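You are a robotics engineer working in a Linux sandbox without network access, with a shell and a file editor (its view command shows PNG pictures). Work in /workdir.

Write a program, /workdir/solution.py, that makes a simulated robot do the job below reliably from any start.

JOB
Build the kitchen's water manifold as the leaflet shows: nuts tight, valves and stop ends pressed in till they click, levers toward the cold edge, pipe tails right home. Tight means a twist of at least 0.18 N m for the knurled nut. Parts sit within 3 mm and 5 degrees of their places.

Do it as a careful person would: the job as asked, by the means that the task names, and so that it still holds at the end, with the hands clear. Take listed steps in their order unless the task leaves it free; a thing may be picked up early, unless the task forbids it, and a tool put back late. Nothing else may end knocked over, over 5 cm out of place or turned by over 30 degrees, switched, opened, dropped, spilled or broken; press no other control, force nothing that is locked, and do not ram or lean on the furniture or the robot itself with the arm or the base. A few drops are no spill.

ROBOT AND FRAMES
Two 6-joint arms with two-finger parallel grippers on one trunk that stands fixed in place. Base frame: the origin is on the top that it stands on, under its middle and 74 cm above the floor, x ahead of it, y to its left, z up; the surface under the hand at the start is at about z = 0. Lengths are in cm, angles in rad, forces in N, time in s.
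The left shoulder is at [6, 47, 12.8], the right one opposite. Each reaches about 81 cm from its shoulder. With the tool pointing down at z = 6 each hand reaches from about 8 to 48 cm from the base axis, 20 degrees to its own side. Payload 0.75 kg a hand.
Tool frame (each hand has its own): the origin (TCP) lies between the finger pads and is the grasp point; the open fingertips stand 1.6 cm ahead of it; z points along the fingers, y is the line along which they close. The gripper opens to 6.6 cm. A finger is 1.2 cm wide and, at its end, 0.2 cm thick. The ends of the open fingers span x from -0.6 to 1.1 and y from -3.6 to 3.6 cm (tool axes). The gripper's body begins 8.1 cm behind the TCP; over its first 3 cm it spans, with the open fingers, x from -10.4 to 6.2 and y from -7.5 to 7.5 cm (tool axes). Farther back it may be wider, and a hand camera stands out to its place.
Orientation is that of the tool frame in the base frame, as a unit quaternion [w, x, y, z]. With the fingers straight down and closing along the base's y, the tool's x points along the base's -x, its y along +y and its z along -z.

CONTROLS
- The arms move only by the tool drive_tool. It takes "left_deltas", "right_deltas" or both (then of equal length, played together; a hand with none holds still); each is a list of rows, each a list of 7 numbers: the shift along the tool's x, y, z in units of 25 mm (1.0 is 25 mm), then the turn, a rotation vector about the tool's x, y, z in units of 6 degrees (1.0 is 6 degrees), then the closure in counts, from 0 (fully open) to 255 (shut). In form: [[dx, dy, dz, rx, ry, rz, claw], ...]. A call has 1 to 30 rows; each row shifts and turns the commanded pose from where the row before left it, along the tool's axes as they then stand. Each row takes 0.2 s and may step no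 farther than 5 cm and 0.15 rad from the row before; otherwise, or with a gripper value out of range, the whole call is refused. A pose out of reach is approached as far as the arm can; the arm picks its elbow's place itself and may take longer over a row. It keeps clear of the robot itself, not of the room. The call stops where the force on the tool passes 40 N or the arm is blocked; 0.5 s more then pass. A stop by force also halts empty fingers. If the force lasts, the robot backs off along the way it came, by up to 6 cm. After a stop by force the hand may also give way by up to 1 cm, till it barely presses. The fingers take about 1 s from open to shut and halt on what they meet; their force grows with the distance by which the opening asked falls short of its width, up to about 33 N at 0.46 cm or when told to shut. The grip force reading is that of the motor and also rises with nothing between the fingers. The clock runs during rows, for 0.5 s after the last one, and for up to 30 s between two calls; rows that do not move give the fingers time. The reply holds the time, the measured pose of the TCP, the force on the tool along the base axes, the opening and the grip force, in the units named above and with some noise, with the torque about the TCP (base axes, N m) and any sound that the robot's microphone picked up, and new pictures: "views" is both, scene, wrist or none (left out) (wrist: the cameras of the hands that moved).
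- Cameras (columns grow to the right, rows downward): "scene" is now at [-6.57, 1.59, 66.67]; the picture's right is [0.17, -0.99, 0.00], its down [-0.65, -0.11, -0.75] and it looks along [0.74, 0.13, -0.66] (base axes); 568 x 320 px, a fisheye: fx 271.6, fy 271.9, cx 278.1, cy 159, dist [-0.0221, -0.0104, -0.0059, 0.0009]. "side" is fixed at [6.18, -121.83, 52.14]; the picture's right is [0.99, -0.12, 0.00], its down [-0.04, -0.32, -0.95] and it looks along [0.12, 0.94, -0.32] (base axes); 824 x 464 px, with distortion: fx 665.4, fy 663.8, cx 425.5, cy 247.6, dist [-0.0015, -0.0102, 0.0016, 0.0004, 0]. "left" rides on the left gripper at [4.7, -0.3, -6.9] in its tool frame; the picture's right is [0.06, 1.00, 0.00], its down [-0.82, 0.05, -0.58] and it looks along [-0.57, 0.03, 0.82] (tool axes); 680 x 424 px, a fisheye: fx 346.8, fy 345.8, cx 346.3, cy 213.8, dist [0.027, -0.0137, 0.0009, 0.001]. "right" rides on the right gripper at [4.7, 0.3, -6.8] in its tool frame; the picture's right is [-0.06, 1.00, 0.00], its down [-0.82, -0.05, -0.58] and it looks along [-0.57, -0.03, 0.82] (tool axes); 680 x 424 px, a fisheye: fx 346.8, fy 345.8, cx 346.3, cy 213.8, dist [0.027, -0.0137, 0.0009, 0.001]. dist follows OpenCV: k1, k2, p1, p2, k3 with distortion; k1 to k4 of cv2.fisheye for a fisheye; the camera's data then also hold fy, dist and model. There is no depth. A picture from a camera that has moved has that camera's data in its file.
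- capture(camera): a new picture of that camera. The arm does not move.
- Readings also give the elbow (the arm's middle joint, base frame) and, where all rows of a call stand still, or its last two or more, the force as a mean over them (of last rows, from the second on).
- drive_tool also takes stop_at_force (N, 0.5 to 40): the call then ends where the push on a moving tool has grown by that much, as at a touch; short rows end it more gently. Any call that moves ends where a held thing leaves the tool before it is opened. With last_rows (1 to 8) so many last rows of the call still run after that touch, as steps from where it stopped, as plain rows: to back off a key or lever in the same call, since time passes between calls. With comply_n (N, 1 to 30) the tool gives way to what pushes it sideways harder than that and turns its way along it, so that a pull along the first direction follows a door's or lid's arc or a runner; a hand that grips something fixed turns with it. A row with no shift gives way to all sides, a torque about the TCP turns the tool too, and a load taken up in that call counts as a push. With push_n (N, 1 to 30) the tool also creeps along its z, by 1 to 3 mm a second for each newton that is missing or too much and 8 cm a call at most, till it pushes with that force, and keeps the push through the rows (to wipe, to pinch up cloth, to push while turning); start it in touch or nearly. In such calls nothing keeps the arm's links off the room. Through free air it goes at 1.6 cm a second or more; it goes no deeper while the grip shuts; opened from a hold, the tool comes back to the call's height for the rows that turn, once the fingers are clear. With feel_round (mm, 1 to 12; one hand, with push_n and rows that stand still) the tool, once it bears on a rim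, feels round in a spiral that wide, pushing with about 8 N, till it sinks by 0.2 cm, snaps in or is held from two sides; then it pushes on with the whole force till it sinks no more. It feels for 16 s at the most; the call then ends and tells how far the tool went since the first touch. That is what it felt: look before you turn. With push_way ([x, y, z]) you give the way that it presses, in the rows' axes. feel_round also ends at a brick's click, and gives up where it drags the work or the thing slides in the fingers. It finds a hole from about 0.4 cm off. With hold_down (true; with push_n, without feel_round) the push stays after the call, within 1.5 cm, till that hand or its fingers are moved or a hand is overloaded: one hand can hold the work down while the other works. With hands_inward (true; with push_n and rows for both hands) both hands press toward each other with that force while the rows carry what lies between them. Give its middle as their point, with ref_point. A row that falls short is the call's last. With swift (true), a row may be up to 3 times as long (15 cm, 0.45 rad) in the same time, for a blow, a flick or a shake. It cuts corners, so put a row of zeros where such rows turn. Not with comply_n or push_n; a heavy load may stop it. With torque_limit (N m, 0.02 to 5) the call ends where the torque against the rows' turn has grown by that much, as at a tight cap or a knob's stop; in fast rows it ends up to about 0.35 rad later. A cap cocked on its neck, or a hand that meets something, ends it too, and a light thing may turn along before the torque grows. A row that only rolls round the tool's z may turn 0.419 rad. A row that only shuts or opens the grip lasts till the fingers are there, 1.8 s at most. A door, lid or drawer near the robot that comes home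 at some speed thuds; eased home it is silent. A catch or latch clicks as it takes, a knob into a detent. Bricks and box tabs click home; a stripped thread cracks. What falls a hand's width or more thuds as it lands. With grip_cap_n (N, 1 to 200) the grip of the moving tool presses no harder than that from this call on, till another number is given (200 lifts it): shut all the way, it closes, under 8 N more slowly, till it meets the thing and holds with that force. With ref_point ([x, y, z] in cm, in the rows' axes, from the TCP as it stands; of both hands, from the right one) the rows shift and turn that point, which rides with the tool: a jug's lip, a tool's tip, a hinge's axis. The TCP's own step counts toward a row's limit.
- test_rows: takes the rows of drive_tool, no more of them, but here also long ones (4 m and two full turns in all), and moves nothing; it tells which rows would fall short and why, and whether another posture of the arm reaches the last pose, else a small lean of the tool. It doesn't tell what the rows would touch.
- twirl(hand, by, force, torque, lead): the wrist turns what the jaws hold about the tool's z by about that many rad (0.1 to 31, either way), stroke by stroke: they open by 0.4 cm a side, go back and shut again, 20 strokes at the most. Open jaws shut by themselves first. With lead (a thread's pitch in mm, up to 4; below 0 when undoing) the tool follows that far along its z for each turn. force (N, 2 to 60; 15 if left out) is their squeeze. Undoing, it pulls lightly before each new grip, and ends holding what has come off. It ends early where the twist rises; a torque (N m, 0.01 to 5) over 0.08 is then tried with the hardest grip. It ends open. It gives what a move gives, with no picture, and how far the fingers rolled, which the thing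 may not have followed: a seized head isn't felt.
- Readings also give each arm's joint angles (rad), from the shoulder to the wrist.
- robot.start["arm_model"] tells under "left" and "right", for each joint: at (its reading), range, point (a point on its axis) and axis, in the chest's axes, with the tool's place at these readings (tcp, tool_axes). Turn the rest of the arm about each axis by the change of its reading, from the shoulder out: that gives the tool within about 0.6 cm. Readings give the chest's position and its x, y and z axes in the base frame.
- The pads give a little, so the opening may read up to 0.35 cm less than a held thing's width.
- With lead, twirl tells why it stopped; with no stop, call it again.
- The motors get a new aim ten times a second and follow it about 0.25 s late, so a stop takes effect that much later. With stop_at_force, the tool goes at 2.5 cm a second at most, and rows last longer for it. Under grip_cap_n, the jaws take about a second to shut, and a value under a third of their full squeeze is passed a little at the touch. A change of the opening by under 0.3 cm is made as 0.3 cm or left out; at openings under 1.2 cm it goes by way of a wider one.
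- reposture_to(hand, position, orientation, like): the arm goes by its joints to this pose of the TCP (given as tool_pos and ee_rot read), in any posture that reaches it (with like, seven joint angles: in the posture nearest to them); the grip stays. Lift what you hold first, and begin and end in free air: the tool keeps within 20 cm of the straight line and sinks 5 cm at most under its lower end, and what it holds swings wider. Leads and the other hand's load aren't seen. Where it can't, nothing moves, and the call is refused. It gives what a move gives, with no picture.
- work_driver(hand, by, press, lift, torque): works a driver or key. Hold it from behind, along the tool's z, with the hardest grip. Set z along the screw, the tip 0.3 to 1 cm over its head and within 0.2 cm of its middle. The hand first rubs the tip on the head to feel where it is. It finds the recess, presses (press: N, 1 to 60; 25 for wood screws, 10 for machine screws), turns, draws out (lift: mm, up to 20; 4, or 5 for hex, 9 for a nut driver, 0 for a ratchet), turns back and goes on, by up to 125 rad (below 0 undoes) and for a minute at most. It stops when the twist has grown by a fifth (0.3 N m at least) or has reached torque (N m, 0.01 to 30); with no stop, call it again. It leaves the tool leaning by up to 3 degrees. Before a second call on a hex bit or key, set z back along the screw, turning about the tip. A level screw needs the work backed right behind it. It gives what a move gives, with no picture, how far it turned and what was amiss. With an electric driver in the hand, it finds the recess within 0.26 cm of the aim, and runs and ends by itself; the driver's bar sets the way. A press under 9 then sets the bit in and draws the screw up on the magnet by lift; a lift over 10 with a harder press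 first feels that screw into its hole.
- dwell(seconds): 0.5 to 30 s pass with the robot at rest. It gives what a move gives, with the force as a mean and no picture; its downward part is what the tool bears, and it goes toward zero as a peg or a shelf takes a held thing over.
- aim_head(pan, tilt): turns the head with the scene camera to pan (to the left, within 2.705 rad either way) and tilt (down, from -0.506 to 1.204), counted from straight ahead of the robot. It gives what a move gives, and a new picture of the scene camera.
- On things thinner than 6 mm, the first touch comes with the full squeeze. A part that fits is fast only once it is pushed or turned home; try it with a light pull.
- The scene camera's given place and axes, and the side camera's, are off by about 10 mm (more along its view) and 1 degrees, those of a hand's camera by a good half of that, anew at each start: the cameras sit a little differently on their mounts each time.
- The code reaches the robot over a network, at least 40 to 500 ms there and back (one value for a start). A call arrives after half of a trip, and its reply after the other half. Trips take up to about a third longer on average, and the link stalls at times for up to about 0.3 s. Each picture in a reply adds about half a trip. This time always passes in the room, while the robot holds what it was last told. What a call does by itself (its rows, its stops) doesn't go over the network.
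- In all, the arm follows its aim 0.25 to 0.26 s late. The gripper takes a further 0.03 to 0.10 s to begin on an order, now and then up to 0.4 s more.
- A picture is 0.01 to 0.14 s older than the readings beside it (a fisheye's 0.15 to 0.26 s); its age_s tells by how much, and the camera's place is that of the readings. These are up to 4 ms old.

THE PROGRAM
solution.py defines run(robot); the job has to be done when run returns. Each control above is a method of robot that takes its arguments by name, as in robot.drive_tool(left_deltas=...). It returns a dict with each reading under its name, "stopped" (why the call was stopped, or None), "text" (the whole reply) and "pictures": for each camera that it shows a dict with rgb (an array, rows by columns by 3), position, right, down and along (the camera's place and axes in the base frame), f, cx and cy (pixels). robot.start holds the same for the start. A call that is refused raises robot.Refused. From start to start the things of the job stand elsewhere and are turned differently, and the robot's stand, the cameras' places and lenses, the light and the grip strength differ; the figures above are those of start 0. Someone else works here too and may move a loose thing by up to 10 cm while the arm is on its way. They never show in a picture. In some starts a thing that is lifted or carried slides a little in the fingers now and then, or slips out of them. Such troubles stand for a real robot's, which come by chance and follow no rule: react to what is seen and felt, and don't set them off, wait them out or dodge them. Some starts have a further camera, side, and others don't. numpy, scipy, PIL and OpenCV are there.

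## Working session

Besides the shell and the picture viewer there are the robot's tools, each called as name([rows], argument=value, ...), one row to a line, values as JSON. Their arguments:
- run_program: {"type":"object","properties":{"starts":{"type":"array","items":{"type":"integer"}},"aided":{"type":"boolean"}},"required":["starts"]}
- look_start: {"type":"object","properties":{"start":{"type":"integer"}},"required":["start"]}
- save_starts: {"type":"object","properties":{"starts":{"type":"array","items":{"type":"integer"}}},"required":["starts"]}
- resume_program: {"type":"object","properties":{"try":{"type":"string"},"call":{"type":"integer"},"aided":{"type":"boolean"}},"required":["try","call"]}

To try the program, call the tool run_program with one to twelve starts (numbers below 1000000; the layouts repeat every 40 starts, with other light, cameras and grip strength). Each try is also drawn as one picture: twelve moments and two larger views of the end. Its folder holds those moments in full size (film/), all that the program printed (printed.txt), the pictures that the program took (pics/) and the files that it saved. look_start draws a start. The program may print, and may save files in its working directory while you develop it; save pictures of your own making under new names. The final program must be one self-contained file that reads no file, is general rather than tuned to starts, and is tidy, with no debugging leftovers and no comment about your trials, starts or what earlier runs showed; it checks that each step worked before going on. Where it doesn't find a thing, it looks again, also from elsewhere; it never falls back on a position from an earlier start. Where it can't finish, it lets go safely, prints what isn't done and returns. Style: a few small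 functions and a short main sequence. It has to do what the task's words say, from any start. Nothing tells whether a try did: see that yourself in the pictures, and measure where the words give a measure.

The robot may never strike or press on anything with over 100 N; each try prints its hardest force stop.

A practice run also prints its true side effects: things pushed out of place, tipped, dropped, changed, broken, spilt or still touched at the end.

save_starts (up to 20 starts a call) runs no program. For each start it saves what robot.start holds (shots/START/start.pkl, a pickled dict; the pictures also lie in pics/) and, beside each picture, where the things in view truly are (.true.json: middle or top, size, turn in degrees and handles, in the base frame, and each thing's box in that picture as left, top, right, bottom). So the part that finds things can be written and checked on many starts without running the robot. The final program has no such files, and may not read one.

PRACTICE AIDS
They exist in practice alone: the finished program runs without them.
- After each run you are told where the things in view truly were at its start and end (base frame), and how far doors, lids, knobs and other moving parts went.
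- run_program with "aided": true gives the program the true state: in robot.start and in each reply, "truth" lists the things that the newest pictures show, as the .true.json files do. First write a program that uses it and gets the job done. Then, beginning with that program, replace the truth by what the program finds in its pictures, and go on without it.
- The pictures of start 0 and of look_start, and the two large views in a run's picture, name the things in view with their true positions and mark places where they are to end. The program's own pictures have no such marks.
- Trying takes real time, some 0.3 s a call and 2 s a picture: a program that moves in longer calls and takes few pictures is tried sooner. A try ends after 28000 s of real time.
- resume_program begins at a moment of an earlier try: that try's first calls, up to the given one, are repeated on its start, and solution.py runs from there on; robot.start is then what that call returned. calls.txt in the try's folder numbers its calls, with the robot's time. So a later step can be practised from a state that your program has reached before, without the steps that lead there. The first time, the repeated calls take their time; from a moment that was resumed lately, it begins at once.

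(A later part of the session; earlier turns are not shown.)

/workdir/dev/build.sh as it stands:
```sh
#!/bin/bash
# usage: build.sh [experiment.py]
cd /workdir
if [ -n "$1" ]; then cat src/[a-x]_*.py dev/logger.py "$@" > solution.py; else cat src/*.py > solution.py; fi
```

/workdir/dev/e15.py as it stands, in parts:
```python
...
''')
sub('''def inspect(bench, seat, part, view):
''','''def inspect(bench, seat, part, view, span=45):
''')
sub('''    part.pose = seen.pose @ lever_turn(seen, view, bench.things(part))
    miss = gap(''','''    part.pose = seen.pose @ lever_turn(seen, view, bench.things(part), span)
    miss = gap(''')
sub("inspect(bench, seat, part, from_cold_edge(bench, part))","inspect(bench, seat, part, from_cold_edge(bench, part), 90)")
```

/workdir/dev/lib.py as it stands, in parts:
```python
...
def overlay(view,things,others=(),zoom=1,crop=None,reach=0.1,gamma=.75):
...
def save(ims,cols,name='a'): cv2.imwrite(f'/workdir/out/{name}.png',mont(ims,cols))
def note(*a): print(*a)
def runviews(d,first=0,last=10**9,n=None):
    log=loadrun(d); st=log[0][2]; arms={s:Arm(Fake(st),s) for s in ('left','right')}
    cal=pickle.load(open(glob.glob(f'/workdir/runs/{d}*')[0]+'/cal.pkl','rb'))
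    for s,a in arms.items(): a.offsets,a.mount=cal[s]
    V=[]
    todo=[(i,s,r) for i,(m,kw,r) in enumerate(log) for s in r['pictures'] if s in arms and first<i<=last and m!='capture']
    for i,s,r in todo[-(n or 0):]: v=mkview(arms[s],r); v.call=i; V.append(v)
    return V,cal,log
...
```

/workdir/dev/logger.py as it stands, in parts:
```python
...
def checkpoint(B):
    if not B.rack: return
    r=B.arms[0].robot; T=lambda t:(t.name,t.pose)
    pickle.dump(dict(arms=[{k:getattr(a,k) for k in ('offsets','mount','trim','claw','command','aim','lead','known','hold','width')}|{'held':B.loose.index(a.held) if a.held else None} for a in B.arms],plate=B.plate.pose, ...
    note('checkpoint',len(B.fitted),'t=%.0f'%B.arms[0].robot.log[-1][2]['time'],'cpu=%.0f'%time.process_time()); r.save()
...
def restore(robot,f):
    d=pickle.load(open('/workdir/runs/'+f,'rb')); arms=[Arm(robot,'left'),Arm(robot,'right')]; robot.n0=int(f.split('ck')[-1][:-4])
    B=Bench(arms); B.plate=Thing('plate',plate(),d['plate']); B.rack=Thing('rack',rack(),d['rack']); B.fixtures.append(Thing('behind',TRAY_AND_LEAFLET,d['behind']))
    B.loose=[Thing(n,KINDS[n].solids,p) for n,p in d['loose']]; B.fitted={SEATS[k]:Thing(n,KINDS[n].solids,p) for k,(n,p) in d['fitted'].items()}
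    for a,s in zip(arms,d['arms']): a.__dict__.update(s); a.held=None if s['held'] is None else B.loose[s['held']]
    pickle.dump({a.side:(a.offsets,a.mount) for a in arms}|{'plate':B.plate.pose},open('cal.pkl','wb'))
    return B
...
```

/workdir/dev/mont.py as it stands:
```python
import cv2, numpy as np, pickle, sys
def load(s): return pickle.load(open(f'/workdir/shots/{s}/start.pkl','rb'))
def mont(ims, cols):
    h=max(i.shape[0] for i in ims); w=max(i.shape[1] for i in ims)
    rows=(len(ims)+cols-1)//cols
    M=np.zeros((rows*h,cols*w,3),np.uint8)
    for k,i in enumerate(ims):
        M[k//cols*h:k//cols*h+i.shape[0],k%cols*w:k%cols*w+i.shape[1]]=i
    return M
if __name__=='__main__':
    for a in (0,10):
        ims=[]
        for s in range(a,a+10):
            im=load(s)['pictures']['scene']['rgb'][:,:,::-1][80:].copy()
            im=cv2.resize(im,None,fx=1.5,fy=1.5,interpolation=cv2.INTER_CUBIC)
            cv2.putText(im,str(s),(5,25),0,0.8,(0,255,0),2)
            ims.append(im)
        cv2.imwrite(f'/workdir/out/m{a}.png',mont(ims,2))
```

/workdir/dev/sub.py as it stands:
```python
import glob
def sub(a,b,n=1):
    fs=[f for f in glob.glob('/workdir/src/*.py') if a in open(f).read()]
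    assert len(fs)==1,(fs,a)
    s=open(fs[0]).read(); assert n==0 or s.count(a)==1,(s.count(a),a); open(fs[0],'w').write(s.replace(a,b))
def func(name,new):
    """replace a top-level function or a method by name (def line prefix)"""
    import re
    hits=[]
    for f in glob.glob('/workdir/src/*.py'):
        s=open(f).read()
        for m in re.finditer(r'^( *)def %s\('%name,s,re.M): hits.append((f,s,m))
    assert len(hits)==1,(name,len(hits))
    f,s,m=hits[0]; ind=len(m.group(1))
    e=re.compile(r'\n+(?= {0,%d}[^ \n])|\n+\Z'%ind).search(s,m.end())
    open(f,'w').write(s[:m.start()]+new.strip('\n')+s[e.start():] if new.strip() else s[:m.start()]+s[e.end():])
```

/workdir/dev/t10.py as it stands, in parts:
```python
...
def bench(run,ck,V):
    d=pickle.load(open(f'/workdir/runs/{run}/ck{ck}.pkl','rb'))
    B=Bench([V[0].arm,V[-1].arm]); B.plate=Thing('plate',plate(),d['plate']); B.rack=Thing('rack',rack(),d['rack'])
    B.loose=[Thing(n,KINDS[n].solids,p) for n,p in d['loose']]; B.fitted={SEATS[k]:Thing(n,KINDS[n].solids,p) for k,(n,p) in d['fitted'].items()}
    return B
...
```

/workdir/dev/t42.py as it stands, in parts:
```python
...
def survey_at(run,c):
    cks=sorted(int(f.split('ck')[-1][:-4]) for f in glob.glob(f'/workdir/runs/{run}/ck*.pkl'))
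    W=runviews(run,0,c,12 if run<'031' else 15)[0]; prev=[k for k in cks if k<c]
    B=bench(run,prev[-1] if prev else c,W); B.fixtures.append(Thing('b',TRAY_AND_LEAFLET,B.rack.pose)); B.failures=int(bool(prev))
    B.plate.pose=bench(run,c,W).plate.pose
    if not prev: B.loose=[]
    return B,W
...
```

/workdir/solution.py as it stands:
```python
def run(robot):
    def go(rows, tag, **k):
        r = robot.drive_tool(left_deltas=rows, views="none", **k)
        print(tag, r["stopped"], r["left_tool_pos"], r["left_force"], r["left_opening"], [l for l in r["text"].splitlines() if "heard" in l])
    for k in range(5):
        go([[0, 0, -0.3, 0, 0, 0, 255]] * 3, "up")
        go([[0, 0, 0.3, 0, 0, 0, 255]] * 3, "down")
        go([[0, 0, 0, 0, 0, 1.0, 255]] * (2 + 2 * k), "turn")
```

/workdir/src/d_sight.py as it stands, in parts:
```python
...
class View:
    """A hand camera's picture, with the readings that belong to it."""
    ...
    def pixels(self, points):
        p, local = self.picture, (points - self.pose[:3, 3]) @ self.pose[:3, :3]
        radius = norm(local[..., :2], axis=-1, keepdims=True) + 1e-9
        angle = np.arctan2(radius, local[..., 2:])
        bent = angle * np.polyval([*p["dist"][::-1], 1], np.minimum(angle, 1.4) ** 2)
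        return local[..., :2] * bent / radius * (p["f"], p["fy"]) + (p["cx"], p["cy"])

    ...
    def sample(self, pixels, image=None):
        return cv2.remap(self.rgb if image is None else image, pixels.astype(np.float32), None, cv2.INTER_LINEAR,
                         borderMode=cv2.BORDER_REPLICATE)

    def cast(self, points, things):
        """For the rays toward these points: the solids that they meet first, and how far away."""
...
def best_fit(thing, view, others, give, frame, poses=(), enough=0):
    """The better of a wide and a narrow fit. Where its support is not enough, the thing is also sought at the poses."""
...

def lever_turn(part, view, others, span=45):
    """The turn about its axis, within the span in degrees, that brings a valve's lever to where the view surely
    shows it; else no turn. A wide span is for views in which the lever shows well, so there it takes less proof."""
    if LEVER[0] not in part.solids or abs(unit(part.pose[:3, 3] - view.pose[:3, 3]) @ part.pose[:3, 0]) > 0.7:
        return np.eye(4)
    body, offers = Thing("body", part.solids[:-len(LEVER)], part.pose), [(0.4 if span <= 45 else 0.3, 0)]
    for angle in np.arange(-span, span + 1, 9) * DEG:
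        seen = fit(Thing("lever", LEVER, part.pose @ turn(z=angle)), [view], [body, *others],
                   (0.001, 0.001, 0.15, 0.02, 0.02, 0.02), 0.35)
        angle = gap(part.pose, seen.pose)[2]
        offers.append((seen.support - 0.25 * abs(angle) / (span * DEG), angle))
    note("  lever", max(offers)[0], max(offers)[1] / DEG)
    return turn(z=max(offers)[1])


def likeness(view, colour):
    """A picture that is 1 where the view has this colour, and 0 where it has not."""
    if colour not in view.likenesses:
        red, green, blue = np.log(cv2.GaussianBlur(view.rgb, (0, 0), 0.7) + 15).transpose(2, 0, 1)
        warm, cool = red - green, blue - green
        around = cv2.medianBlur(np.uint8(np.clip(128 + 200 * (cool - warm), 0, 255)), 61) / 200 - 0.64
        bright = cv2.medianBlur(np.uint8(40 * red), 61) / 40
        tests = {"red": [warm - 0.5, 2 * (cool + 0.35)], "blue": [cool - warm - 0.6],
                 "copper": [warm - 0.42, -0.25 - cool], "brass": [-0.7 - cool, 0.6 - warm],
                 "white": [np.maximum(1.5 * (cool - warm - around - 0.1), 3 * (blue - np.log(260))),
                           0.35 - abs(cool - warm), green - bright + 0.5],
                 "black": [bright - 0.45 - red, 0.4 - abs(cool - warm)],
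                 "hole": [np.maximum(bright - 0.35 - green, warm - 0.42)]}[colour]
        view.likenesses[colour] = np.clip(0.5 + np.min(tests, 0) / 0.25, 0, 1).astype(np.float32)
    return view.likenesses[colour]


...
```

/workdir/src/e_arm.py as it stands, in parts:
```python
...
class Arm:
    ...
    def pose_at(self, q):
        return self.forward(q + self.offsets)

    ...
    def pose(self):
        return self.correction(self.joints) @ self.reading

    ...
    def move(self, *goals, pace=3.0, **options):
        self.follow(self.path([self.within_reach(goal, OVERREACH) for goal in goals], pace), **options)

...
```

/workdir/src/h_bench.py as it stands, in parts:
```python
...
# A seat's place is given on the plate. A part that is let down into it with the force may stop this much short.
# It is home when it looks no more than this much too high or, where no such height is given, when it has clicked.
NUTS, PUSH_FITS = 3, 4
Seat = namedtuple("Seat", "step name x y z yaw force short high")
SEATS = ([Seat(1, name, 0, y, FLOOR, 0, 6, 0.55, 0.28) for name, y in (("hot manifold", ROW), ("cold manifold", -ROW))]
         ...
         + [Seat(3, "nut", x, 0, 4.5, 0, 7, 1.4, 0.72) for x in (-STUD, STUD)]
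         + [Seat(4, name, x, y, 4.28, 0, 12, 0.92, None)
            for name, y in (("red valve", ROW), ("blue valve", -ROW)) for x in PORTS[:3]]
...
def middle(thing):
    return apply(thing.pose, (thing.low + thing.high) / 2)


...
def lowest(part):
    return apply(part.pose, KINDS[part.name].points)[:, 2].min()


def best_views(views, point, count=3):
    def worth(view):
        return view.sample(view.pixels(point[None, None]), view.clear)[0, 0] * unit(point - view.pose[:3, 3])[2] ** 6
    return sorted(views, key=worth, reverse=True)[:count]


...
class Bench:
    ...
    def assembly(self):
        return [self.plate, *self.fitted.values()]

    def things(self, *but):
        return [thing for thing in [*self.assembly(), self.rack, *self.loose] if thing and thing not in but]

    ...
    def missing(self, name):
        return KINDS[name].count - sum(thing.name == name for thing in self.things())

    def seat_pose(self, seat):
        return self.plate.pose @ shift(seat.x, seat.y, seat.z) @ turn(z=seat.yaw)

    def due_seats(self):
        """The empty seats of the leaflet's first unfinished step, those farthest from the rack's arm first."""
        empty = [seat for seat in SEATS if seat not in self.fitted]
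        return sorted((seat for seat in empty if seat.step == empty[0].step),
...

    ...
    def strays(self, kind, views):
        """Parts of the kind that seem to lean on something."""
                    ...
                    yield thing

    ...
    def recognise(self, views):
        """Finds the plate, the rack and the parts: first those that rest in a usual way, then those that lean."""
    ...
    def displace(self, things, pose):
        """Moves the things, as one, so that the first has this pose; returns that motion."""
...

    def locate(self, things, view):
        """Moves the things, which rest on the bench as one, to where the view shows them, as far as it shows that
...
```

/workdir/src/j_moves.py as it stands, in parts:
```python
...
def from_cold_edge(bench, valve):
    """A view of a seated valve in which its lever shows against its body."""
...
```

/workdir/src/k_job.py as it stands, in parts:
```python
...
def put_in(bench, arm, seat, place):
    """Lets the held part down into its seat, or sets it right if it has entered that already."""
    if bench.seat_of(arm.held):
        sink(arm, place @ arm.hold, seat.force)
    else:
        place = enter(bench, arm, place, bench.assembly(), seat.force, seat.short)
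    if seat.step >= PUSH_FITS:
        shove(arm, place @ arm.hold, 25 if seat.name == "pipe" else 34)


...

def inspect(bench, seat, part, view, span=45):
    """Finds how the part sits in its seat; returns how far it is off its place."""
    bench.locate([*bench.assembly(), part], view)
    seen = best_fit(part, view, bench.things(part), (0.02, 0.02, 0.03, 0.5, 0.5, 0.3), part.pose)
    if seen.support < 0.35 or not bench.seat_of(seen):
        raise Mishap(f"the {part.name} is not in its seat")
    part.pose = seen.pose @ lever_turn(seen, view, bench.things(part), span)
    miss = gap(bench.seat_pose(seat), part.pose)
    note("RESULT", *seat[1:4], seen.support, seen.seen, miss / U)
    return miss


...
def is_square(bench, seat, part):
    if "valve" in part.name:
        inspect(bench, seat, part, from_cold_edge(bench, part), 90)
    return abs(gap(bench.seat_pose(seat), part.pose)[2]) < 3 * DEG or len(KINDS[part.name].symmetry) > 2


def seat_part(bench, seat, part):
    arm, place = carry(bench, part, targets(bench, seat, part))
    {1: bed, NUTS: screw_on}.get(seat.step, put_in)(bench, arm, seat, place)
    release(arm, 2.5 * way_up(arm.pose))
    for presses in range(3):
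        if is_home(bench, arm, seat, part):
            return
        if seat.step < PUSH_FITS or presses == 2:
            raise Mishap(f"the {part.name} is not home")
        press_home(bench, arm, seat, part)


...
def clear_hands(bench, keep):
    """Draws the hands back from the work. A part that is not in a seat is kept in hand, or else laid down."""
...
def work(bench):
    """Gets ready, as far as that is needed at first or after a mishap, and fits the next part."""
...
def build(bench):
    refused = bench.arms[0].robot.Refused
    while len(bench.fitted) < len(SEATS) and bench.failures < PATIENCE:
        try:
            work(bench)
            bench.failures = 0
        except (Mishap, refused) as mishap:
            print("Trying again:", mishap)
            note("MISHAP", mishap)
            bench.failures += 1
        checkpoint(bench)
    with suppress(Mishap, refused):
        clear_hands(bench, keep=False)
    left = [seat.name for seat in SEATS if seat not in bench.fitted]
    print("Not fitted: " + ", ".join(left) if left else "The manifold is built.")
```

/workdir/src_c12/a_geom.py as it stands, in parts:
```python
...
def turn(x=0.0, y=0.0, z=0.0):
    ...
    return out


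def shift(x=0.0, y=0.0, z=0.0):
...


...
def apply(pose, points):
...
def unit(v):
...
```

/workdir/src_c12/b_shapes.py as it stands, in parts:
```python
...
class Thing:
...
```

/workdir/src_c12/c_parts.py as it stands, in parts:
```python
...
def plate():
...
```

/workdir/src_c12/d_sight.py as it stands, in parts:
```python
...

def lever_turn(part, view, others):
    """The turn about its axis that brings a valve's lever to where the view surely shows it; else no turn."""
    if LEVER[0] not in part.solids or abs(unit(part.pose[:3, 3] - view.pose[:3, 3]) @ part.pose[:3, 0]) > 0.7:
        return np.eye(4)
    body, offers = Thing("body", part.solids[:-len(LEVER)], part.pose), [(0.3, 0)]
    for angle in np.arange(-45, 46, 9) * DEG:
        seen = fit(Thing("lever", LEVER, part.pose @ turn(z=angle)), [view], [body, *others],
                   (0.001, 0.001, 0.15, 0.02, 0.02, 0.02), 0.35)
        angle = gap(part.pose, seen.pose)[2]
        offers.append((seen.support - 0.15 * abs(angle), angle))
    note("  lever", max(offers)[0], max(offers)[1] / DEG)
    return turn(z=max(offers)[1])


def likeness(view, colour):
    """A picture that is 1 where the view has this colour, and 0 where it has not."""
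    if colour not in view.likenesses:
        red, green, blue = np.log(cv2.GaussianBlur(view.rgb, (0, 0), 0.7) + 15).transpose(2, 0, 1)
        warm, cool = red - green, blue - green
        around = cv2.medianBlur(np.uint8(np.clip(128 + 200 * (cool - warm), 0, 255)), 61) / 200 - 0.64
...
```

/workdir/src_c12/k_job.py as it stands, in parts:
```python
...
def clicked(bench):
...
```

```bash
cd /workdir/dev; cat > t76.py <<'E'
import pickle,numpy as np
D=pickle.load(open('../out/lev031.pkl','rb'))+pickle.load(open('../out/lev032.pkl','rb'))
D=[d for d in D if d[3]>.42]
def feats(px):
    r,g,b=np.log(px+15).T; return r-g,b-g
# colour of true lever pixels
for kind in('cold','home'):
    W=[];C=[];n=[]
    for run,c,k,sc,f in D:
        if k==kind:
            n.append(len(f[0][3]))
            if len(f[0][3])>5: w,co=feats(f[0][3]); W.append(np.median(w)); C.append(np.median(co))
    print(kind,len(n),np.percentile(n,[5,25,50]),'warm',np.percentile(W,[0,2,50,98,100]).round(2),'cool',np.percentile(C,[0,2,50,98,100]).round(2))
def grey(px,t=.3):
    if len(px)==0: return None
    w,c=feats(px); return np.clip(.5+np.minimum(t-abs(w),t-abs(c))/.25,0,1).mean()
def run(kind,span,thr,pen,mode,t=.3):
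    res={}
    for p in (0,15,-15,30,-30,50,-50,75,-75):
        if abs(p)>span: continue
        ok=bad=0
        for r,c,k,sc,f in D:
            if k!=kind: continue
            near=min(f[1:] if p else f[:1],key=lambda x:abs(x[2]-p)); p0=near[2]
            g0=grey(near[4],t); g0=1 if g0 is None else g0
            offers=[(thr*(g0 if mode>1 else 1),p0)]
            for x in f[1:]:
                if abs(x[2]-p0)<=span:
                    g=grey(x[3],t) or 0
                    offers.append((x[1]*(g if mode else 1)-pen*abs(x[0]-p0)/span,x[0]))
            a=max(offers)[1]; ok+=abs(a)<4; bad+=abs(a)>=4 and abs(a-p0)>4
        res[abs(p)]=np.add(res.get(abs(p),0),(ok,bad))
    print(kind,span,thr,pen,mode,t,{k:v.tolist() for k,v in res.items()})
for a in [(45,.3,.118,0),(90,.3,.25,0),(90,.3,.25,1),(90,.3,.25,2),(90,.3,.15,2),(90,.2,.15,2),(90,.3,.15,2,.22),(90,.3,.15,2,.38),(90,.2,.1,1)]: run('cold',*a)
for a in [(45,.3,.118,0),(45,.4,.25,0),(45,.3,.118,1),(45,.3,.118,2),(45,.4,.15,1),(45,.4,.15,2),(45,.4,.25,2),(90,.4,.3,2)]: run('home',*a)
E
python3 t76.py
```

```text
cold 128 [28. 28. 28.] warm [-0.06 -0.03  0.04  0.18  0.21] cool [-0.18 -0.15 -0.05  0.03  0.09]
home 128 [14.35 26.   28.  ] warm [-0.07 -0.04  0.02  0.16  0.22] cool [-0.15 -0.12 -0.03  0.02  0.03]
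cold 45 0.3 0.118 0 0.3 {0: [128, 0], 15: [256, 0], 30: [255, 1]}
cold 90 0.3 0.25 0 0.3 {0: [128, 0], 15: [256, 0], 30: [255, 1], 50: [250, 3], 75: [223, 15]}
cold 90 0.3 0.25 1 0.3 {0: [128, 0], 15: [256, 0], 30: [256, 0], 50: [252, 1], 75: [222, 14]}
cold 90 0.3 0.25 2 0.3 {0: [128, 0], 15: [256, 0], 30: [256, 0], 50: [255, 1], 75: [233, 16]}
cold 90 0.3 0.15 2 0.3 {0: [128, 0], 15: [256, 0], 30: [256, 0], 50: [256, 0], 75: [250, 6]}
cold 90 0.2 0.15 2 0.3 {0: [128, 0], 15: [256, 0], 30: [256, 0], 50: [256, 0], 75: [250, 6]}
cold 90 0.3 0.15 2 0.22 {0: [128, 0], 15: [256, 0], 30: [256, 0], 50: [256, 0], 75: [241, 15]}
cold 90 0.3 0.15 2 0.38 {0: [128, 0], 15: [256, 0], 30: [256, 0], 50: [255, 1], 75: [249, 7]}
cold 90 0.2 0.1 1 0.3 {0: [128, 0], 15: [256, 0], 30: [256, 0], 50: [256, 0], 75: [253, 3]}
home 45 0.3 0.118 0 0.3 {0: [123, 5], 15: [179, 14], 30: [170, 21]}
home 45 0.4 0.25 0 0.3 {0: [128, 0], 15: [139, 1], 30: [81, 0]}
home 45 0.3 0.118 1 0.3 {0: [123, 5], 15: [179, 11], 30: [172, 9]}
home 45 0.3 0.118 2 0.3 {0: [123, 5], 15: [182, 12], 30: [187, 15]}
home 45 0.4 0.15 1 0.3 {0: [128, 0], 15: [156, 1], 30: [120, 0]}
home 45 0.4 0.15 2 0.3 {0: [128, 0], 15: [165, 2], 30: [174, 6]}
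home 45 0.4 0.25 2 0.3 {0: [128, 0], 15: [154, 2], 30: [158, 8]}
home 90 0.4 0.3 2 0.3 {0: [128, 0], 15: [165, 2], 30: [174, 6], 50: [172, 35], 75: [127, 54]}
```

```bash
cd /workdir/dev; OMP_NUM_THREADS=1 timeout 500 python3 t42.py -v 032_start233:724 2>&1 | tail -40 | cut -c1-170
```

```text
   cand pipe 0.9902439024390244 77 [ 38.42 -22.19   4.14] [0.02 0.   1.  ] [-0.13  0.99 -0.  ]
   cand pipe 0.9823529411764705 80 [ 38.55 -27.56   4.09] [0.01 0.   1.  ] [-0.61  0.79  0.  ]
   cand pipe 0.9809523809523809 79 [ 38.38 -16.76   4.19] [-0. -0.  1.] [-0.18  0.98  0.  ]
   cand pipe 0.9674698795180723 78 [ 38.45 -22.2    4.15] [0.01 0.   1.  ] [ 0.38  0.93 -0.  ]
   cand pipe 0.9620689655172413 82 [ 38.36 -16.76   4.17] [0.01 0.   1.  ] [-0.5   0.87  0.  ]
   cand pipe 0.9554216867469879 78 [ 32.1  -27.74   4.15] [0.   0.02 1.  ] [-0.09  1.   -0.02]
   cand pipe 0.9488372093023255 81 [ 32.12 -27.75   4.15] [-0.    0.02  1.  ] [-0.03  1.   -0.02]
   cand pipe 0.9433734939759036 78 [ 32.19 -33.13   4.09] [0.   0.01 1.  ] [-0.02  1.   -0.01]
   cand pipe 0.9333333333333333 79 [ 32.19 -33.12   3.95] [0.02 0.02 1.  ] [ 0.47  0.88 -0.03]
   cand blue valve 0.8918781725888325 192 [ 31.44 -11.48   4.04] [-0.02  0.01  1.  ] [1.   0.02 0.02]
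   cand blue valve 0.8727272727272727 193 [ 31.43 -11.47   4.05] [-0.01  0.    1.  ] [1.   0.02 0.01]
   cand blue valve 0.7707317073170732 200 [ 28.98 -38.85   1.08] [0.75 0.66 0.01] [ 0.61 -0.7   0.37]
   cand blue valve 0.7707317073170732 200 [ 28.98 -38.85   1.07] [0.75 0.66 0.01] [ 0.6  -0.69  0.39]
   cand blue valve 0.5042735042735043 229 [ 29.58 -38.32   1.15] [-0.75 -0.66 -0.05] [ 0.6  -0.71  0.38]
   cand blue valve 0.8387096774193549 181 [ 30.23 -16.78   4.34] [-0.51  0.03  0.86] [ 0.85 -0.08  0.51]
   cand blue valve 0.8387096774193549 181 [ 30.23 -16.78   4.35] [-0.51  0.03  0.86] [ 0.85 -0.09  0.51]
   cand blue valve 0.8333333333333334 181 [ 30.22 -16.77   4.36] [-0.51  0.03  0.86] [ 0.85 -0.11  0.51]
   cand blue valve 0.7865168539325843 173 [ 30.66 -16.29   4.6 ] [-0.51  0.02  0.86] [ 0.   -1.    0.03]
   cand blue valve 0.7853107344632768 172 [ 30.59 -16.3    4.54] [-0.51  0.03  0.86] [ 0.15 -0.98  0.12]
   cand blue valve 0.7795698924731183 181 [ 30.35 -17.18   4.45] [-0.51  0.03  0.86] [0.6  0.73 0.33]
   cand blue valve 0.770949720670391 174 [ 30.67 -17.37   4.62] [-0.51  0.04  0.86] [-0.01  1.   -0.06]
   cand blue valve 0.768361581920904 172 [ 30.66 -16.31   4.58] [-0.51  0.03  0.86] [ 0.   -1.    0.04]
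   cand blue valve 0.7679558011049724 176 [ 30.3  -16.54   4.38] [-0.51  0.03  0.86] [ 0.71 -0.54  0.44]
   cand blue valve 0.7653631284916201 174 [ 30.67 -17.37   4.63] [-0.51  0.04  0.86] [-0.01  1.   -0.06]
   cand blue valve 0.7611111111111111 175 [ 30.67 -17.37   4.64] [-0.51  0.04  0.86] [-0.01  1.   -0.06]
   cand blue valve 0.7584269662921348 173 [ 30.64 -16.31   4.59] [-0.51  0.03  0.86] [ 0.03 -1.    0.06]
   cand blue valve 0.75 183 [ 30.29 -17.06   4.39] [-0.51  0.02  0.86] [0.75 0.51 0.43]
   cand blue valve 0.7433155080213903 182 [ 30.76 -17.31   4.66] [-0.51  0.03  0.86] [-0.17  0.98 -0.13]
   cand blue valve 0.7365591397849462 181 [ 30.35 -17.18   4.43] [-0.51  0.03  0.86] [0.6  0.73 0.33]
   cand blue valve 0.7333333333333333 175 [ 30.96 -17.23   4.79] [-0.51  0.04  0.86] [-0.56  0.74 -0.37]
   cand blue valve 0.732620320855615 182 [ 31.08 -17.01   4.86] [-0.51  0.03  0.86] [-0.79  0.36 -0.49]
   cand blue valve 0.73224043715847 178 [ 30.39 -17.21   4.45] [-0.51  0.03  0.86] [0.53 0.8  0.29]
   cand blue valve 0.7311827956989247 181 [ 30.98 -16.44   4.77] [-0.51  0.03  0.86] [-0.6  -0.73 -0.33]
   cand blue valve 0.7292817679558011 176 [ 30.96 -17.22   4.8 ] [-0.51  0.04  0.86] [-0.57  0.74 -0.37]
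   cand blue valve 0.7263157894736842 185 [ 31.06 -16.58   4.83] [-0.51  0.03  0.86] [-0.77 -0.47 -0.44]
   cand blue valve 0.7263157894736842 185 [ 31.06 -16.59   4.85] [-0.51  0.03  0.86] [-0.77 -0.46 -0.44]
   cand blue valve 0.7119565217391305 179 [ 30.95 -17.19   4.8 ] [-0.51  0.03  0.86] [-0.57  0.74 -0.36]
   cand blue valve 0.6861702127659575 183 [ 31.06 -16.54   4.84] [-0.51  0.02  0.86] [-0.77 -0.46 -0.45]
SURVEY missing {}
032_start233 724 202s was {'blue valve': 1} now {} []
```

```bash
cd /workdir; cat > dev/e17.py <<'E'
from sub import *
func('lever_turn','''
def lever_turn(part, view, others):
    """The turn about its axis that brings a valve's lever to where its outline and colour surely show; else no turn."""
    def greyness(lever, if_hidden):
        core = apply(lever.pose, list(product((-0.18, 0.18), (-2.2, -1.95), np.linspace(2.35, 4.55, 7))))
        shown = view.cast(core, [lever, *others, view.fingers])[0] == LEVER[0]
        return view.sample(view.pixels(core[None]), likeness(view, "grey"))[0, shown].mean() if shown.any() else if_hidden

    if LEVER[0] not in part.solids or abs(unit(part.pose[:3, 3] - view.pose[:3, 3]) @ part.pose[:3, 0]) > 0.7:
        return np.eye(4)
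    lever, others = Thing("lever", LEVER, part.pose), [Thing("body", part.solids[:-len(LEVER)], part.pose), *others]
    offers = [(0.4 * greyness(lever, 1), 0)]
    for angle in np.arange(-90, 91, 9) * DEG:
        seen = fit(lever.at(part.pose @ turn(z=angle)), [view], others, (0.001, 0.001, 0.15, 0.02, 0.02, 0.02), 0.35)
        angle = gap(part.pose, seen.pose)[2]
        offers.append((seen.support * greyness(seen, 0) - 0.18 * abs(angle), angle))
    note("  lever", max(offers)[0], max(offers)[1] / DEG, offers[0][0])
    return turn(z=max(offers)[1])
''')
sub("def inspect(bench, seat, part, view, span=45):","def inspect(bench, seat, part, view):")
sub("lever_turn(seen, view, bench.things(part), span)","lever_turn(seen, view, bench.things(part))")
sub("from_cold_edge(bench, part), 90)","from_cold_edge(bench, part))")
sub('''                 "black": [bright - 0.45 - red, 0.4 - abs(cool - warm)],
''','''                 "grey": [0.3 - abs(warm), 0.3 - abs(cool)], "black": [bright - 0.45 - red, 0.4 - abs(cool - warm)],
''')
E
cd dev; python3 e17.py; sed -i 's/^for a in \[(45,.3,.118,0),(90,.3.*$/for a in [(90,.4,.28,2)]: run("cold",*a)/; s/^for a in \[(45,.3,.118,0),(45,.4.*$/for a in [(90,.4,.28,2)]: run("home",*a)/' t76.py; python3 t76.py | tail -2
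cat > t77.py <<'E'
from t10 import *
import lib
for arg in sys.argv[1:]:
    run,c=arg.split(':'); c=int(c)
    cks=sorted(int(f.split('ck')[-1][:-4]) for f in glob.glob(f'/workdir/runs/{run}/ck*.pkl'))
    V=runviews(run,0,c,1)[0]; v=V[0]
    a=[k for k in cks if k<c][-1]; b=[k for k in cks if k>=c][0]
    B=bench(run,a,V); B2=bench(run,b,V); B.displace(B.assembly(),B2.plate.pose)
    new=[s for s in B2.fitted if s not in B.fitted]
    seat=new[0] if new else B.due_seats()[0]
    part=Thing(seat.name,KINDS[seat.name].solids,B.seat_pose(seat)); B.loose=[]
    lib.note=lambda *a:None
    B.locate([*B.assembly(),part],v)
    seen=best_fit(part,v,B.things(),(0.02,0.02,0.03,.5,.5,.3),part.pose)
    lib.note=lambda *a:print(arg,np.array(a[1:]))
    lever_turn(seen,v,B.things())
E
OMP_NUM_THREADS=1 python3 t77.py 031_start181:1456 032_start232:512 032_start232:594 032_start238:516 030_start131:1073 032_start228:629; cat t23.py
```

```text
cold 90 0.4 0.28 2 0.3 {0: [128, 0], 15: [256, 0], 30: [255, 0], 50: [248, 1], 75: [197, 8]}
home 90 0.4 0.28 2 0.3 {0: [128, 0], 15: [165, 2], 30: [176, 6], 50: [173, 35], 75: [135, 55]}
031_start181:1456 [0.4 0.  0.4]
032_start232:512 [ 0.34 44.2   0.22]
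032_start232:594 [0.26 0.   0.26]
032_start238:516 [0.4 0.  0.4]
030_start131:1073 [ 0.28 28.92  0.14]
032_start228:629 [0.5  1.06 0.4 ]
from t10 import *
# t23.py RUN ck call... : held part overlay (ck holds the arm's hold), fit from the ck's hold
run,ck=sys.argv[1],int(sys.argv[2]); V,cal,log=runviews(run,min(map(int,sys.argv[3:]))-1,max(map(int,sys.argv[3:])))
d=pickle.load(open(f'/workdir/runs/{run}/ck{ck}.pkl','rb')); B=bench(run,ck,V); ims=[]
for c in map(int,sys.argv[3:]):
    v=[v for v in V if v.call==c][0]; a=d['arms'][v.arm.side=='right']; part=B.loose[a['held']]
    part.pose=v.tool@inv(a['hold']); pad=v.tool@shift(*PAD)
    for k in (-5,0,5):
        s=fit(part.at(pad@turn(y=k*DEG)@inv(pad)@part.pose),[v],B.things(part),(0.01,0.04,0.02,0.3,0.05,0.3),frame=pad)
        print(c,k,round(s.support,2),s.seen,gap(pad,s.pose@inv(part.pose)@pad)/U)
        ims.append(overlay(v,[s],B.things(part),zoom=3,crop=(420,420)))
save(ims,3)
```

```bash
cd /workdir/dev; cat plan40.py; OMP_NUM_THREADS=1 timeout 400 python3 t42.py -v 031_start182:66 2>&1 | grep -v "cand pipe\|cand blue\|cand red" | tail -12 | cut -c1-200
```

```text
from lib import *
import time
NAMES={'hot manifold':'hot manifold','cold manifold':'cold manifold','pipe tail':'pipe','bridge clamp':'clamp','red stem valve':'red valve','blue stem valve':'blue valve','stop end':'stop end'}
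def world(s):
    st=load(s); T={}
    for f in glob.glob(f'/workdir/shots/{s}/pics/*.true.json'):
        d=json.load(open(f))
        for t in (d['things'] if isinstance(d,dict) else d): T[(t['name'],tuple(t['centre']))]=t
    T=list(T.values()); arms=[Arm(Fake(st),k) for k in ('left','right')]
    p=[t for t in T if 'plate' in t['name']][0]
    B=Bench(arms); B.plate=Thing('plate',plate(),shift(*p['centre'][:2])@turn(z=p['yaw']*DEG))
    pipes=[t['centre'] for t in T if t['name']=='pipe tail']; R=shift(max(c[0] for c in pipes)-6.4,max(c[1] for c in pipes)-10.8)
    B.rack=Thing('rack',rack(),R); B.fixtures.append(Thing('b',TRAY_AND_LEAFLET,R))
    def add(n,P): B.loose.append(Thing(n,KINDS[n].solids,P))
    for t in T:
        n=NAMES.get(t['name']); c=np.array(t['centre']); Y=turn(z=t['yaw']*DEG)
        if n and 'manifold' in n: add(n,shift(*c)@Y@shift(1.62,0,-2.15))
        if n=='clamp': add(n,shift(*c)@Y@turn(x=np.pi*(t['tilt']>90))@shift(z=-.7))
        if n and 'valve' in n and t['tilt']>45: 
            th=Thing(n,KINDS[n].solids,np.eye(4)); P=Y@turn(z=LY)@lying(1.3,6,ROLL*DEG); add(n,shift(*(c-apply(P,(0,-.5,3)))[:2])@P)
    for k in range(6): add('pipe',R@shift(*[(0,-5.4),(0,-10.8),(6.4,10.8),(6.4,5.4),(6.4,0),(6.4,-5.4)][k],.8))
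    add('stop end',R@shift(-6.4,-5.4,1.2)); add('stop end',R@shift(0,0,1.2))
    for n,spots in (('red valve',[(-6.4,10.8),(-6.4,5.4),(-6.4,0)]),('blue valve',[(0,10.8),(0,5.4),(-6.4,-10.8)])):
        for x,y in spots[:B.missing(n)]: add(n,R@shift(x,y,1.2)@turn(z=-np.pi/2))
    for x,y in (14.5,59),(14.5,56): add('nut',R@shift(x,y,.8))
    return B
LY=np.pi/2; ROLL=25
import lib; lib.note=lambda *a:None
if __name__=='__main__':
  for s in map(int,sys.argv[1:]):
    B=world(s); t0=time.time(); out=[]
    while seats:=B.due_seats():
        try: seat,part=choose(B)
        except Mishap: seat=seats[0]; part=[p for p in B.loose if p.name==seat.name][0]
        T=targets(B,seat,part); tag=''
        for _ in range(6):
            cost,*plan=Route(B,part,T).plan()
            if cost==np.inf: tag+='FAIL'; break
            arm,hold,place,taken=plan; tag+='%s%s'%('' if tag else '%.1f'%cost,arm.side[0]); arm.held,arm.hold,arm.width=part,hold['pose'],hold['width']
            if place is None:
                tool=hand_pose((0,0,0),0); arm.opening=hold['width']; tool[2,3]=.3-apply(tool,bulk(arm))[:,2].min(); G=B.bare_spots(apply(tool,bulk(arm)),Relief(B.obstacles(part)))@tool; part.pose=G[arm.room(G).argmax()]@inv(arm.hold); arm.held=None; tag+='L'; print(middle(part),part.pose[2,:3])
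            elif taken is not None: o=other(B,arm); arm.held=None; o.held,o.hold,o.width=part,taken['pose'],taken['width']; tag+='H'
            elif norm(place[:3,3]-T[0,:3,3])>.1: arm.held=None; part.pose=place; tag+='S'
            else: tag+='%.0f'%(np.arccos(-(place@hold['pose'])[2,2]-1e-9)/DEG); arm.held=None; break
        for a in B.arms: a.held=None
        part.pose=B.seat_pose(seat); B.loose.remove(part); B.fitted[seat]=part
        if len(tag)>5 or float(tag[:3] if tag[0]!='F' else 9)>.6 or seat.name=='nut' and tag[-1]!='0': out.append(seat.name[:3]+':'+tag)
    print(s,'%.0fs'%(time.time()-t0),' '.join(out),flush=True)
   cand stop end 0.6555555555555556 67 [ 30.84 -16.5    2.61] [ 0.02 -0.    1.  ] [-0.02  1.    0.  ]
   cand stop end 0.6417910447761194 62 [47.49 32.38  1.74] [ 0.04  0.02 -1.  ] [-0.14 -0.99 -0.02]
   cand nut 0.6376811594202898 64 [47.74 32.36  1.25] [-0.96  0.27  0.02] [-0.27 -0.96 -0.  ]
   cand nut 0.6164383561643836 68 [47.64 32.42  1.06] [-0.65  0.15  0.75] [-0.22 -0.97  0.01]
   cand stop end 0.6070422535211267 66 [46.9  32.71  1.51] [-0.01  0.02  1.  ] [-0.18  0.98 -0.02]
   cand clamp 0.5897435897435898 190 [44.14 40.48  1.76] [ 0.03  0.05 -1.  ] [1.   0.04 0.03]
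   cand clamp 0.5769230769230769 229 [43.86 44.03  2.25] [ 0.01 -0.   -1.  ] [ 1.   -0.    0.01]
   cand clamp 0.5612648221343873 248 [38.49 43.99  2.26] [ 0.01 -0.01 -1.  ] [ 1.   -0.    0.01]
   cand clamp 0.5108225108225108 226 [38.53 39.1   2.21] [ 0.02  0.03 -1.  ] [1.   0.01 0.03]
   cand nut 0.5882352941176471 80 [ 30.72 -27.4    4.1 ] [-0.02  0.01 -1.  ] [-0.13 -0.99 -0.01]
SURVEY missing {'nut': 1}
031_start182 66 58s was {'nut': 1} now {'nut': 1} [('blue valve', [27.2, -45.8, 1.3], np.float64(0.67), np.float64(0.0))]
```

```bash
cd /workdir/dev; sed -i 's/offers=\[(thr\*(g0 if mode>1 else 1),p0)\]/offers=[(thr*g0**(mode-1),p0)]/; s/x\[1\]\*(g if mode else 1)/x[1]*g**(mode-1)/; s/(90,.4,.28,2)\]/(90,.4,.28,2),(90,.4,.28,3),(90,.4,.28,4),(90,.4,.2,4),(90,.4,.2,5,.34),(90,.4,.2,4,.26)]/' t76.py; python3 t76.py | tail -12; grep -n "tilt\|nut" /workdir/runs/031_start182/printed.txt | head -5;  OMP_NUM_THREADS=1 timeout 400 python3 t42.py -v 031_start182:66 2>&1 | grep  "cand nut\|cand stop" | cut -c1-200
```

```text
cold 90 0.4 0.28 2 0.3 {0: [128, 0], 15: [256, 0], 30: [255, 0], 50: [248, 1], 75: [197, 8]}
cold 90 0.4 0.28 3 0.3 {0: [128, 0], 15: [256, 0], 30: [255, 0], 50: [253, 1], 75: [211, 13]}
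cold 90 0.4 0.28 4 0.3 {0: [128, 0], 15: [256, 0], 30: [255, 0], 50: [254, 1], 75: [213, 15]}
cold 90 0.4 0.2 4 0.3 {0: [128, 0], 15: [256, 0], 30: [256, 0], 50: [255, 0], 75: [233, 12]}
cold 90 0.4 0.2 5 0.34 {0: [128, 0], 15: [256, 0], 30: [256, 0], 50: [255, 0], 75: [235, 6]}
cold 90 0.4 0.2 4 0.26 {0: [128, 0], 15: [256, 0], 30: [256, 0], 50: [253, 3], 75: [233, 14]}
home 90 0.4 0.28 2 0.3 {0: [128, 0], 15: [165, 2], 30: [176, 6], 50: [173, 35], 75: [135, 55]}
home 90 0.4 0.28 3 0.3 {0: [128, 0], 15: [166, 3], 30: [177, 7], 50: [177, 39], 75: [146, 57]}
home 90 0.4 0.28 4 0.3 {0: [128, 0], 15: [168, 4], 30: [178, 13], 50: [178, 40], 75: [150, 62]}
home 90 0.4 0.2 4 0.3 {0: [128, 0], 15: [170, 4], 30: [177, 16], 50: [180, 41], 75: [166, 61]}
home 90 0.4 0.2 5 0.34 {0: [128, 0], 15: [170, 4], 30: [176, 17], 50: [180, 40], 75: [167, 61]}
home 90 0.4 0.2 4 0.26 {0: [128, 0], 15: [172, 3], 30: [178, 17], 50: [182, 41], 75: [168, 60]}
1:Trying again: no nut is to be had
2:Trying again: the fingers missed the nut
3:Trying again: the nut slipped out of the fingers
4:Trying again: the fingers missed the nut
5:Trying again: no nut is to be had
   cand stop end 1.0295774647887324 66 [ 24.4  -32.7    2.83] [-0.01  0.01  1.  ] [-0.08  1.   -0.01]
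   cand stop end 1.0295774647887324 66 [ 24.42 -32.69   2.76] [-0.02  0.01  1.  ] [ 0.07  1.   -0.  ]
   cand stop end 0.9472222222222222 67 [ 30.83 -27.3    2.79] [-0.01  0.    1.  ] [0.02 1.   0.  ]
   cand nut 0.8671232876712328 68 [47.49 32.44  0.83] [0.02 0.01 1.  ] [ 0.06  1.   -0.01]
   cand nut 0.7027027027027027 69 [47.49 32.42  1.32] [ 0. -0. -1.] [-0.09 -1.    0.  ]
   cand stop end 0.6575342465753424 68 [47.39 33.01  1.19] [ 0.22 -0.98  0.01] [ 0.98  0.22 -0.  ]
   cand stop end 0.6555555555555556 67 [ 30.84 -16.5    2.61] [ 0.02 -0.    1.  ] [-0.02  1.    0.  ]
   cand stop end 0.6417910447761194 62 [47.49 32.38  1.74] [ 0.04  0.02 -1.  ] [-0.14 -0.99 -0.02]
   cand nut 0.6376811594202898 64 [47.74 32.36  1.25] [-0.96  0.27  0.02] [-0.27 -0.96 -0.  ]
   cand nut 0.6164383561643836 68 [47.64 32.42  1.06] [-0.65  0.15  0.75] [-0.22 -0.97  0.01]
   cand stop end 0.6070422535211267 66 [46.9  32.71  1.51] [-0.01  0.02  1.  ] [-0.18  0.98 -0.02]
   cand nut 0.5882352941176471 80 [ 30.72 -27.4    4.1 ] [-0.02  0.01 -1.  ] [-0.13 -0.99 -0.01]
```

```bash
cd /workdir/dev; python3 - <<'E'
from sub import *
sub('''        return view.sample(view.pixels(core[None]), likeness(view, "grey"))[0, shown].mean() if shown.any() else if_hidden
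''','''        grey = view.sample(view.pixels(core[None]), likeness(view, "grey"))[0, shown]
        return grey.mean() ** 2 if shown.any() else if_hidden
''')
sub("greyness(seen, 0) - 0.18 * abs(angle)","greyness(seen, 0) - 0.16 * abs(angle)")
E
cat > t78.py <<'E'
from t42 import *
# t78.py RUN call kind [drop]: strays for a kind, after a regular survey
lib.note=lambda *a:None
run,c,name=sys.argv[1],int(sys.argv[2]),sys.argv[3]; B,W=survey_at(run,c); B.recognise(W); print({n:B.missing(n) for n in KINDS if B.missing(n)})
t0=time.process_time(); F=sorted(B.strays(KINDS[name],W),key=lambda t:-t.support); print('%.0fs'%(time.process_time()-t0))
for t in F[:8]: print(round(t.support,2),t.seen,middle(t),t.pose[:3,2],round(lowest(t),2))
if F: save([overlay(v,[F[0]],B.things(),4,(400,400)) for v in best_views(W,middle(F[0]))],3)
E
OMP_NUM_THREADS=1 timeout 500 python3 t78.py 031_start182 66 nut & OMP_NUM_THREADS=1 timeout 550 python3 plan40.py 19 20 21 22 30 34; wait
```

```text
19 7s nut:1.7l2 red:1.1r16 red:1.0r8 red:0.9r8 blu:4.1rHl0 sto:1.7r16 pip:1.2r16 pip:1.1r16 pip:1.1r16
20 7s col:0.8l0 nut:2.1l2 red:1.0r8 blu:2.8rHl0 sto:1.7r16 pip:1.2r16 pip:1.1r16 pip:0.8r8
21 9s nut:2.4l4 blu:1.2r16 blu:1.0r8 blu:3.5rHl0 pip:2.0r24 pip:1.2r16 pip:1.1r8
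22 8s nut:1.8l2 blu:1.1r16 blu:1.1r16 blu:3.6rHl0 sto:1.4r16 pip:1.3r16 pip:1.2r16 pip:1.2r16
30 8s col:1.5l8 nut:2.2l2 blu:3.4rHl0 sto:1.2r16 pip:0.9r8
34 12s hot:10.1lSl0 col:0.8l8 cla:1.1l16 nut:4.3l6 red:0.8r8 blu:3.6rHl8 sto:1.7r16 pip:1.1r16 pip:0.9r8
{'nut': 1}
53s
0.84 51 [42.65 20.17  1.16] [ 0.03 -0.78  0.63] 0.0
0.74 52 [42.64 20.19  1.2 ] [ 0.07 -0.83  0.56] 0.0
0.73 66 [46.98 32.64  1.53] [ 0.31 -0.08  0.95] 0.55
0.64 63 [42.66 19.96  0.97] [ 0.08 -0.28  0.96] 0.0
0.59 49 [42.63 20.    1.41] [ 0.05  0.64 -0.77] 0.0
0.59 61 [47.18 32.61  2.03] [-0.29  0.05 -0.96] 0.91
0.58 55 [42.05 21.1   2.27] [ 0.08 -0.83  0.56] 1.07
0.58 50 [46.63 32.83  2.06] [ 0.51 -0.2   0.84] 1.01
```

View /workdir/out/a.png

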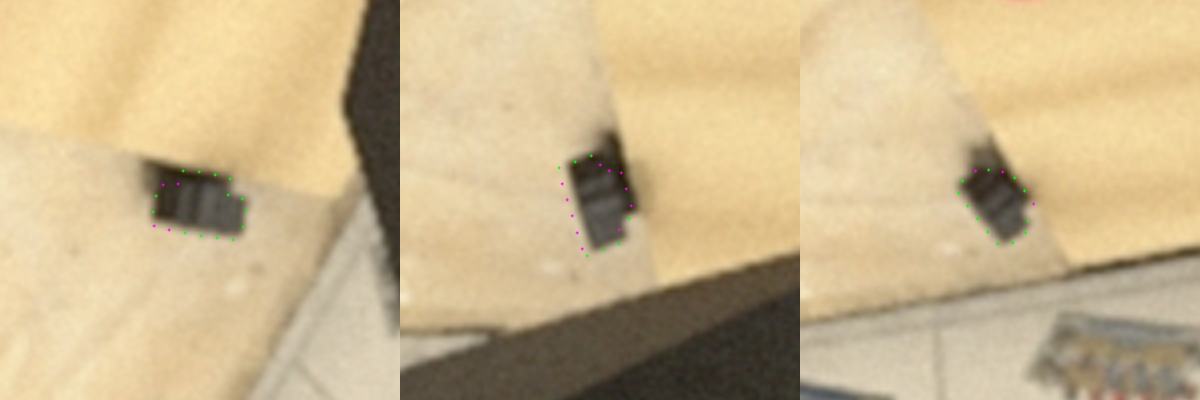

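```bash
cd /workdir/dev; python3 - <<'E'
from sub import *
sub('''# It is home when it looks no more than this much too high or, where no such height is given, when it has clicked.
NUTS, PUSH_FITS = 3, 4
''','''# It is home when it looks no more than this much too high; a part that clicks home should also have been heard to.
NUTS, PUSH_FITS, CLICKING = 3, 4, (4, 5)
''')
sub("12, 0.92, None)","12, 0.92, 0.22)",0)
func('is_home','''
def is_home(bench, arm, seat, part, pressed_hard):
    """Draws the hand back from the part that it has let go, and tells whether that is right down in its seat."""
    place = bench.seat_pose(seat)
    part.pose = shift(z=np.clip(part.pose[2, 3] - place[2, 3], 0, 1)) @ place
    arm.move(arm.pose_at(arm.aim) @ shift(z=-6.5), rest=2, views="wrist")
    miss = inspect(bench, seat, part, View(arm))
    looks_home = miss[5] + abs(miss[1]) * part.high[0] < seat.high
    return Arm.clicked or looks_home and pressed_hard if seat.step in CLICKING else looks_home
''')
sub("if is_home(bench, arm, seat, part):","if is_home(bench, arm, seat, part, presses == 2):")
sub('''25 if seat.name == "pipe" else 34)''','''34 if seat.step in CLICKING else 25)''')
sub('''    refused = bench.arms[0].robot.Refused
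''','''    setbacks = Mishap, bench.arms[0].robot.Refused, ValueError, cv2.error
''')
sub('''        except (Mishap, refused) as mishap:
            print("Trying again:", mishap)
            note("MISHAP", mishap)
''','''        except setbacks as setback:
            print("Trying again:", setback)
            note("MISHAP", setback, "" if isinstance(setback, Mishap) else traceback.format_exc())
''')
sub("with suppress(Mishap, refused):","with suppress(*setbacks):")
E
cd ..; ls runs/032_start233/ck*.pkl | sed 's/.*ck//' | sort -n | tr '\n' ' '; grep -E "MISHAP|SURVEY|checkpoint" runs/032_start233/notes.txt | sed -n 10,26p; ls dev/*.py | grep -v "/t[0-9]\|/e[0-9]"
```

```text
64.pkl 92.pkl 126.pkl 161.pkl 190.pkl 301.pkl 309.pkl 352.pkl 449.pkl 482.pkl 531.pkl 602.pkl 645.pkl 667.pkl 679.pkl 724.pkl 787.pkl 846.pkl 889.pkl 930.pkl 970.pkl 1011.pkl 1052.pkl 1094.pkl 1135.pkl 1175.pkl 352 SURVEY missing {}
352 checkpoint 5 t=776 cpu=144
449 checkpoint 6 t=1041 cpu=150
482 checkpoint 7 t=1099 cpu=163
531 checkpoint 8 t=1185 cpu=175
602 MISHAP the red valve is not home
602 checkpoint 8 t=1290 cpu=191
645 SURVEY missing {}
645 checkpoint 8 t=1381 cpu=232
667 checkpoint 9 t=1447 cpu=237
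679 MISHAP the blue valve slipped out of the fingers
679 checkpoint 9 t=1479 cpu=240
724 SURVEY missing {'blue valve': 1}
724 checkpoint 9 t=1571 cpu=289
787 checkpoint 10 t=1706 cpu=309
846 checkpoint 11 t=1809 cpu=324
846 MISHAP no blue valve is to be had
dev/_res.py
dev/base.py
dev/c0.py
dev/cal1.py
dev/cal2.py
dev/cal3.py
dev/dims.py
dev/edges.py
dev/ex.py
dev/fing.py
dev/fr.py
dev/fr2.py
dev/fr3.py
dev/full.py
dev/holds.py
dev/j.py
dev/kin.py
dev/lib.py
dev/logger.py
dev/meas.py
dev/mont.py
dev/plan40.py
dev/pokes.py
dev/recal.py
dev/slid.py
dev/stiff.py
dev/stiff2.py
dev/stiff3.py
dev/sub.py
dev/tab.py
dev/tq.py
dev/tries.py
dev/x1.py
```

```bash
cd /workdir; cat > dev/_res.py <<'E'
def main(robot):
    B=restore(robot,'032_start233/ck846.pkl'); B.failures=1
    for k in range(4):
        try:
            work(B); B.failures=0
        except Mishap as m:
            note('MISHAP',m); B.failures+=1
        checkpoint(B)
        if len(B.fitted)>=12: break
    clear_hands(B,False)
E
dev/build.sh dev/_res.py; python3 -c "import ast;ast.parse(open('solution.py').read())"
```

```text
(no output)
```

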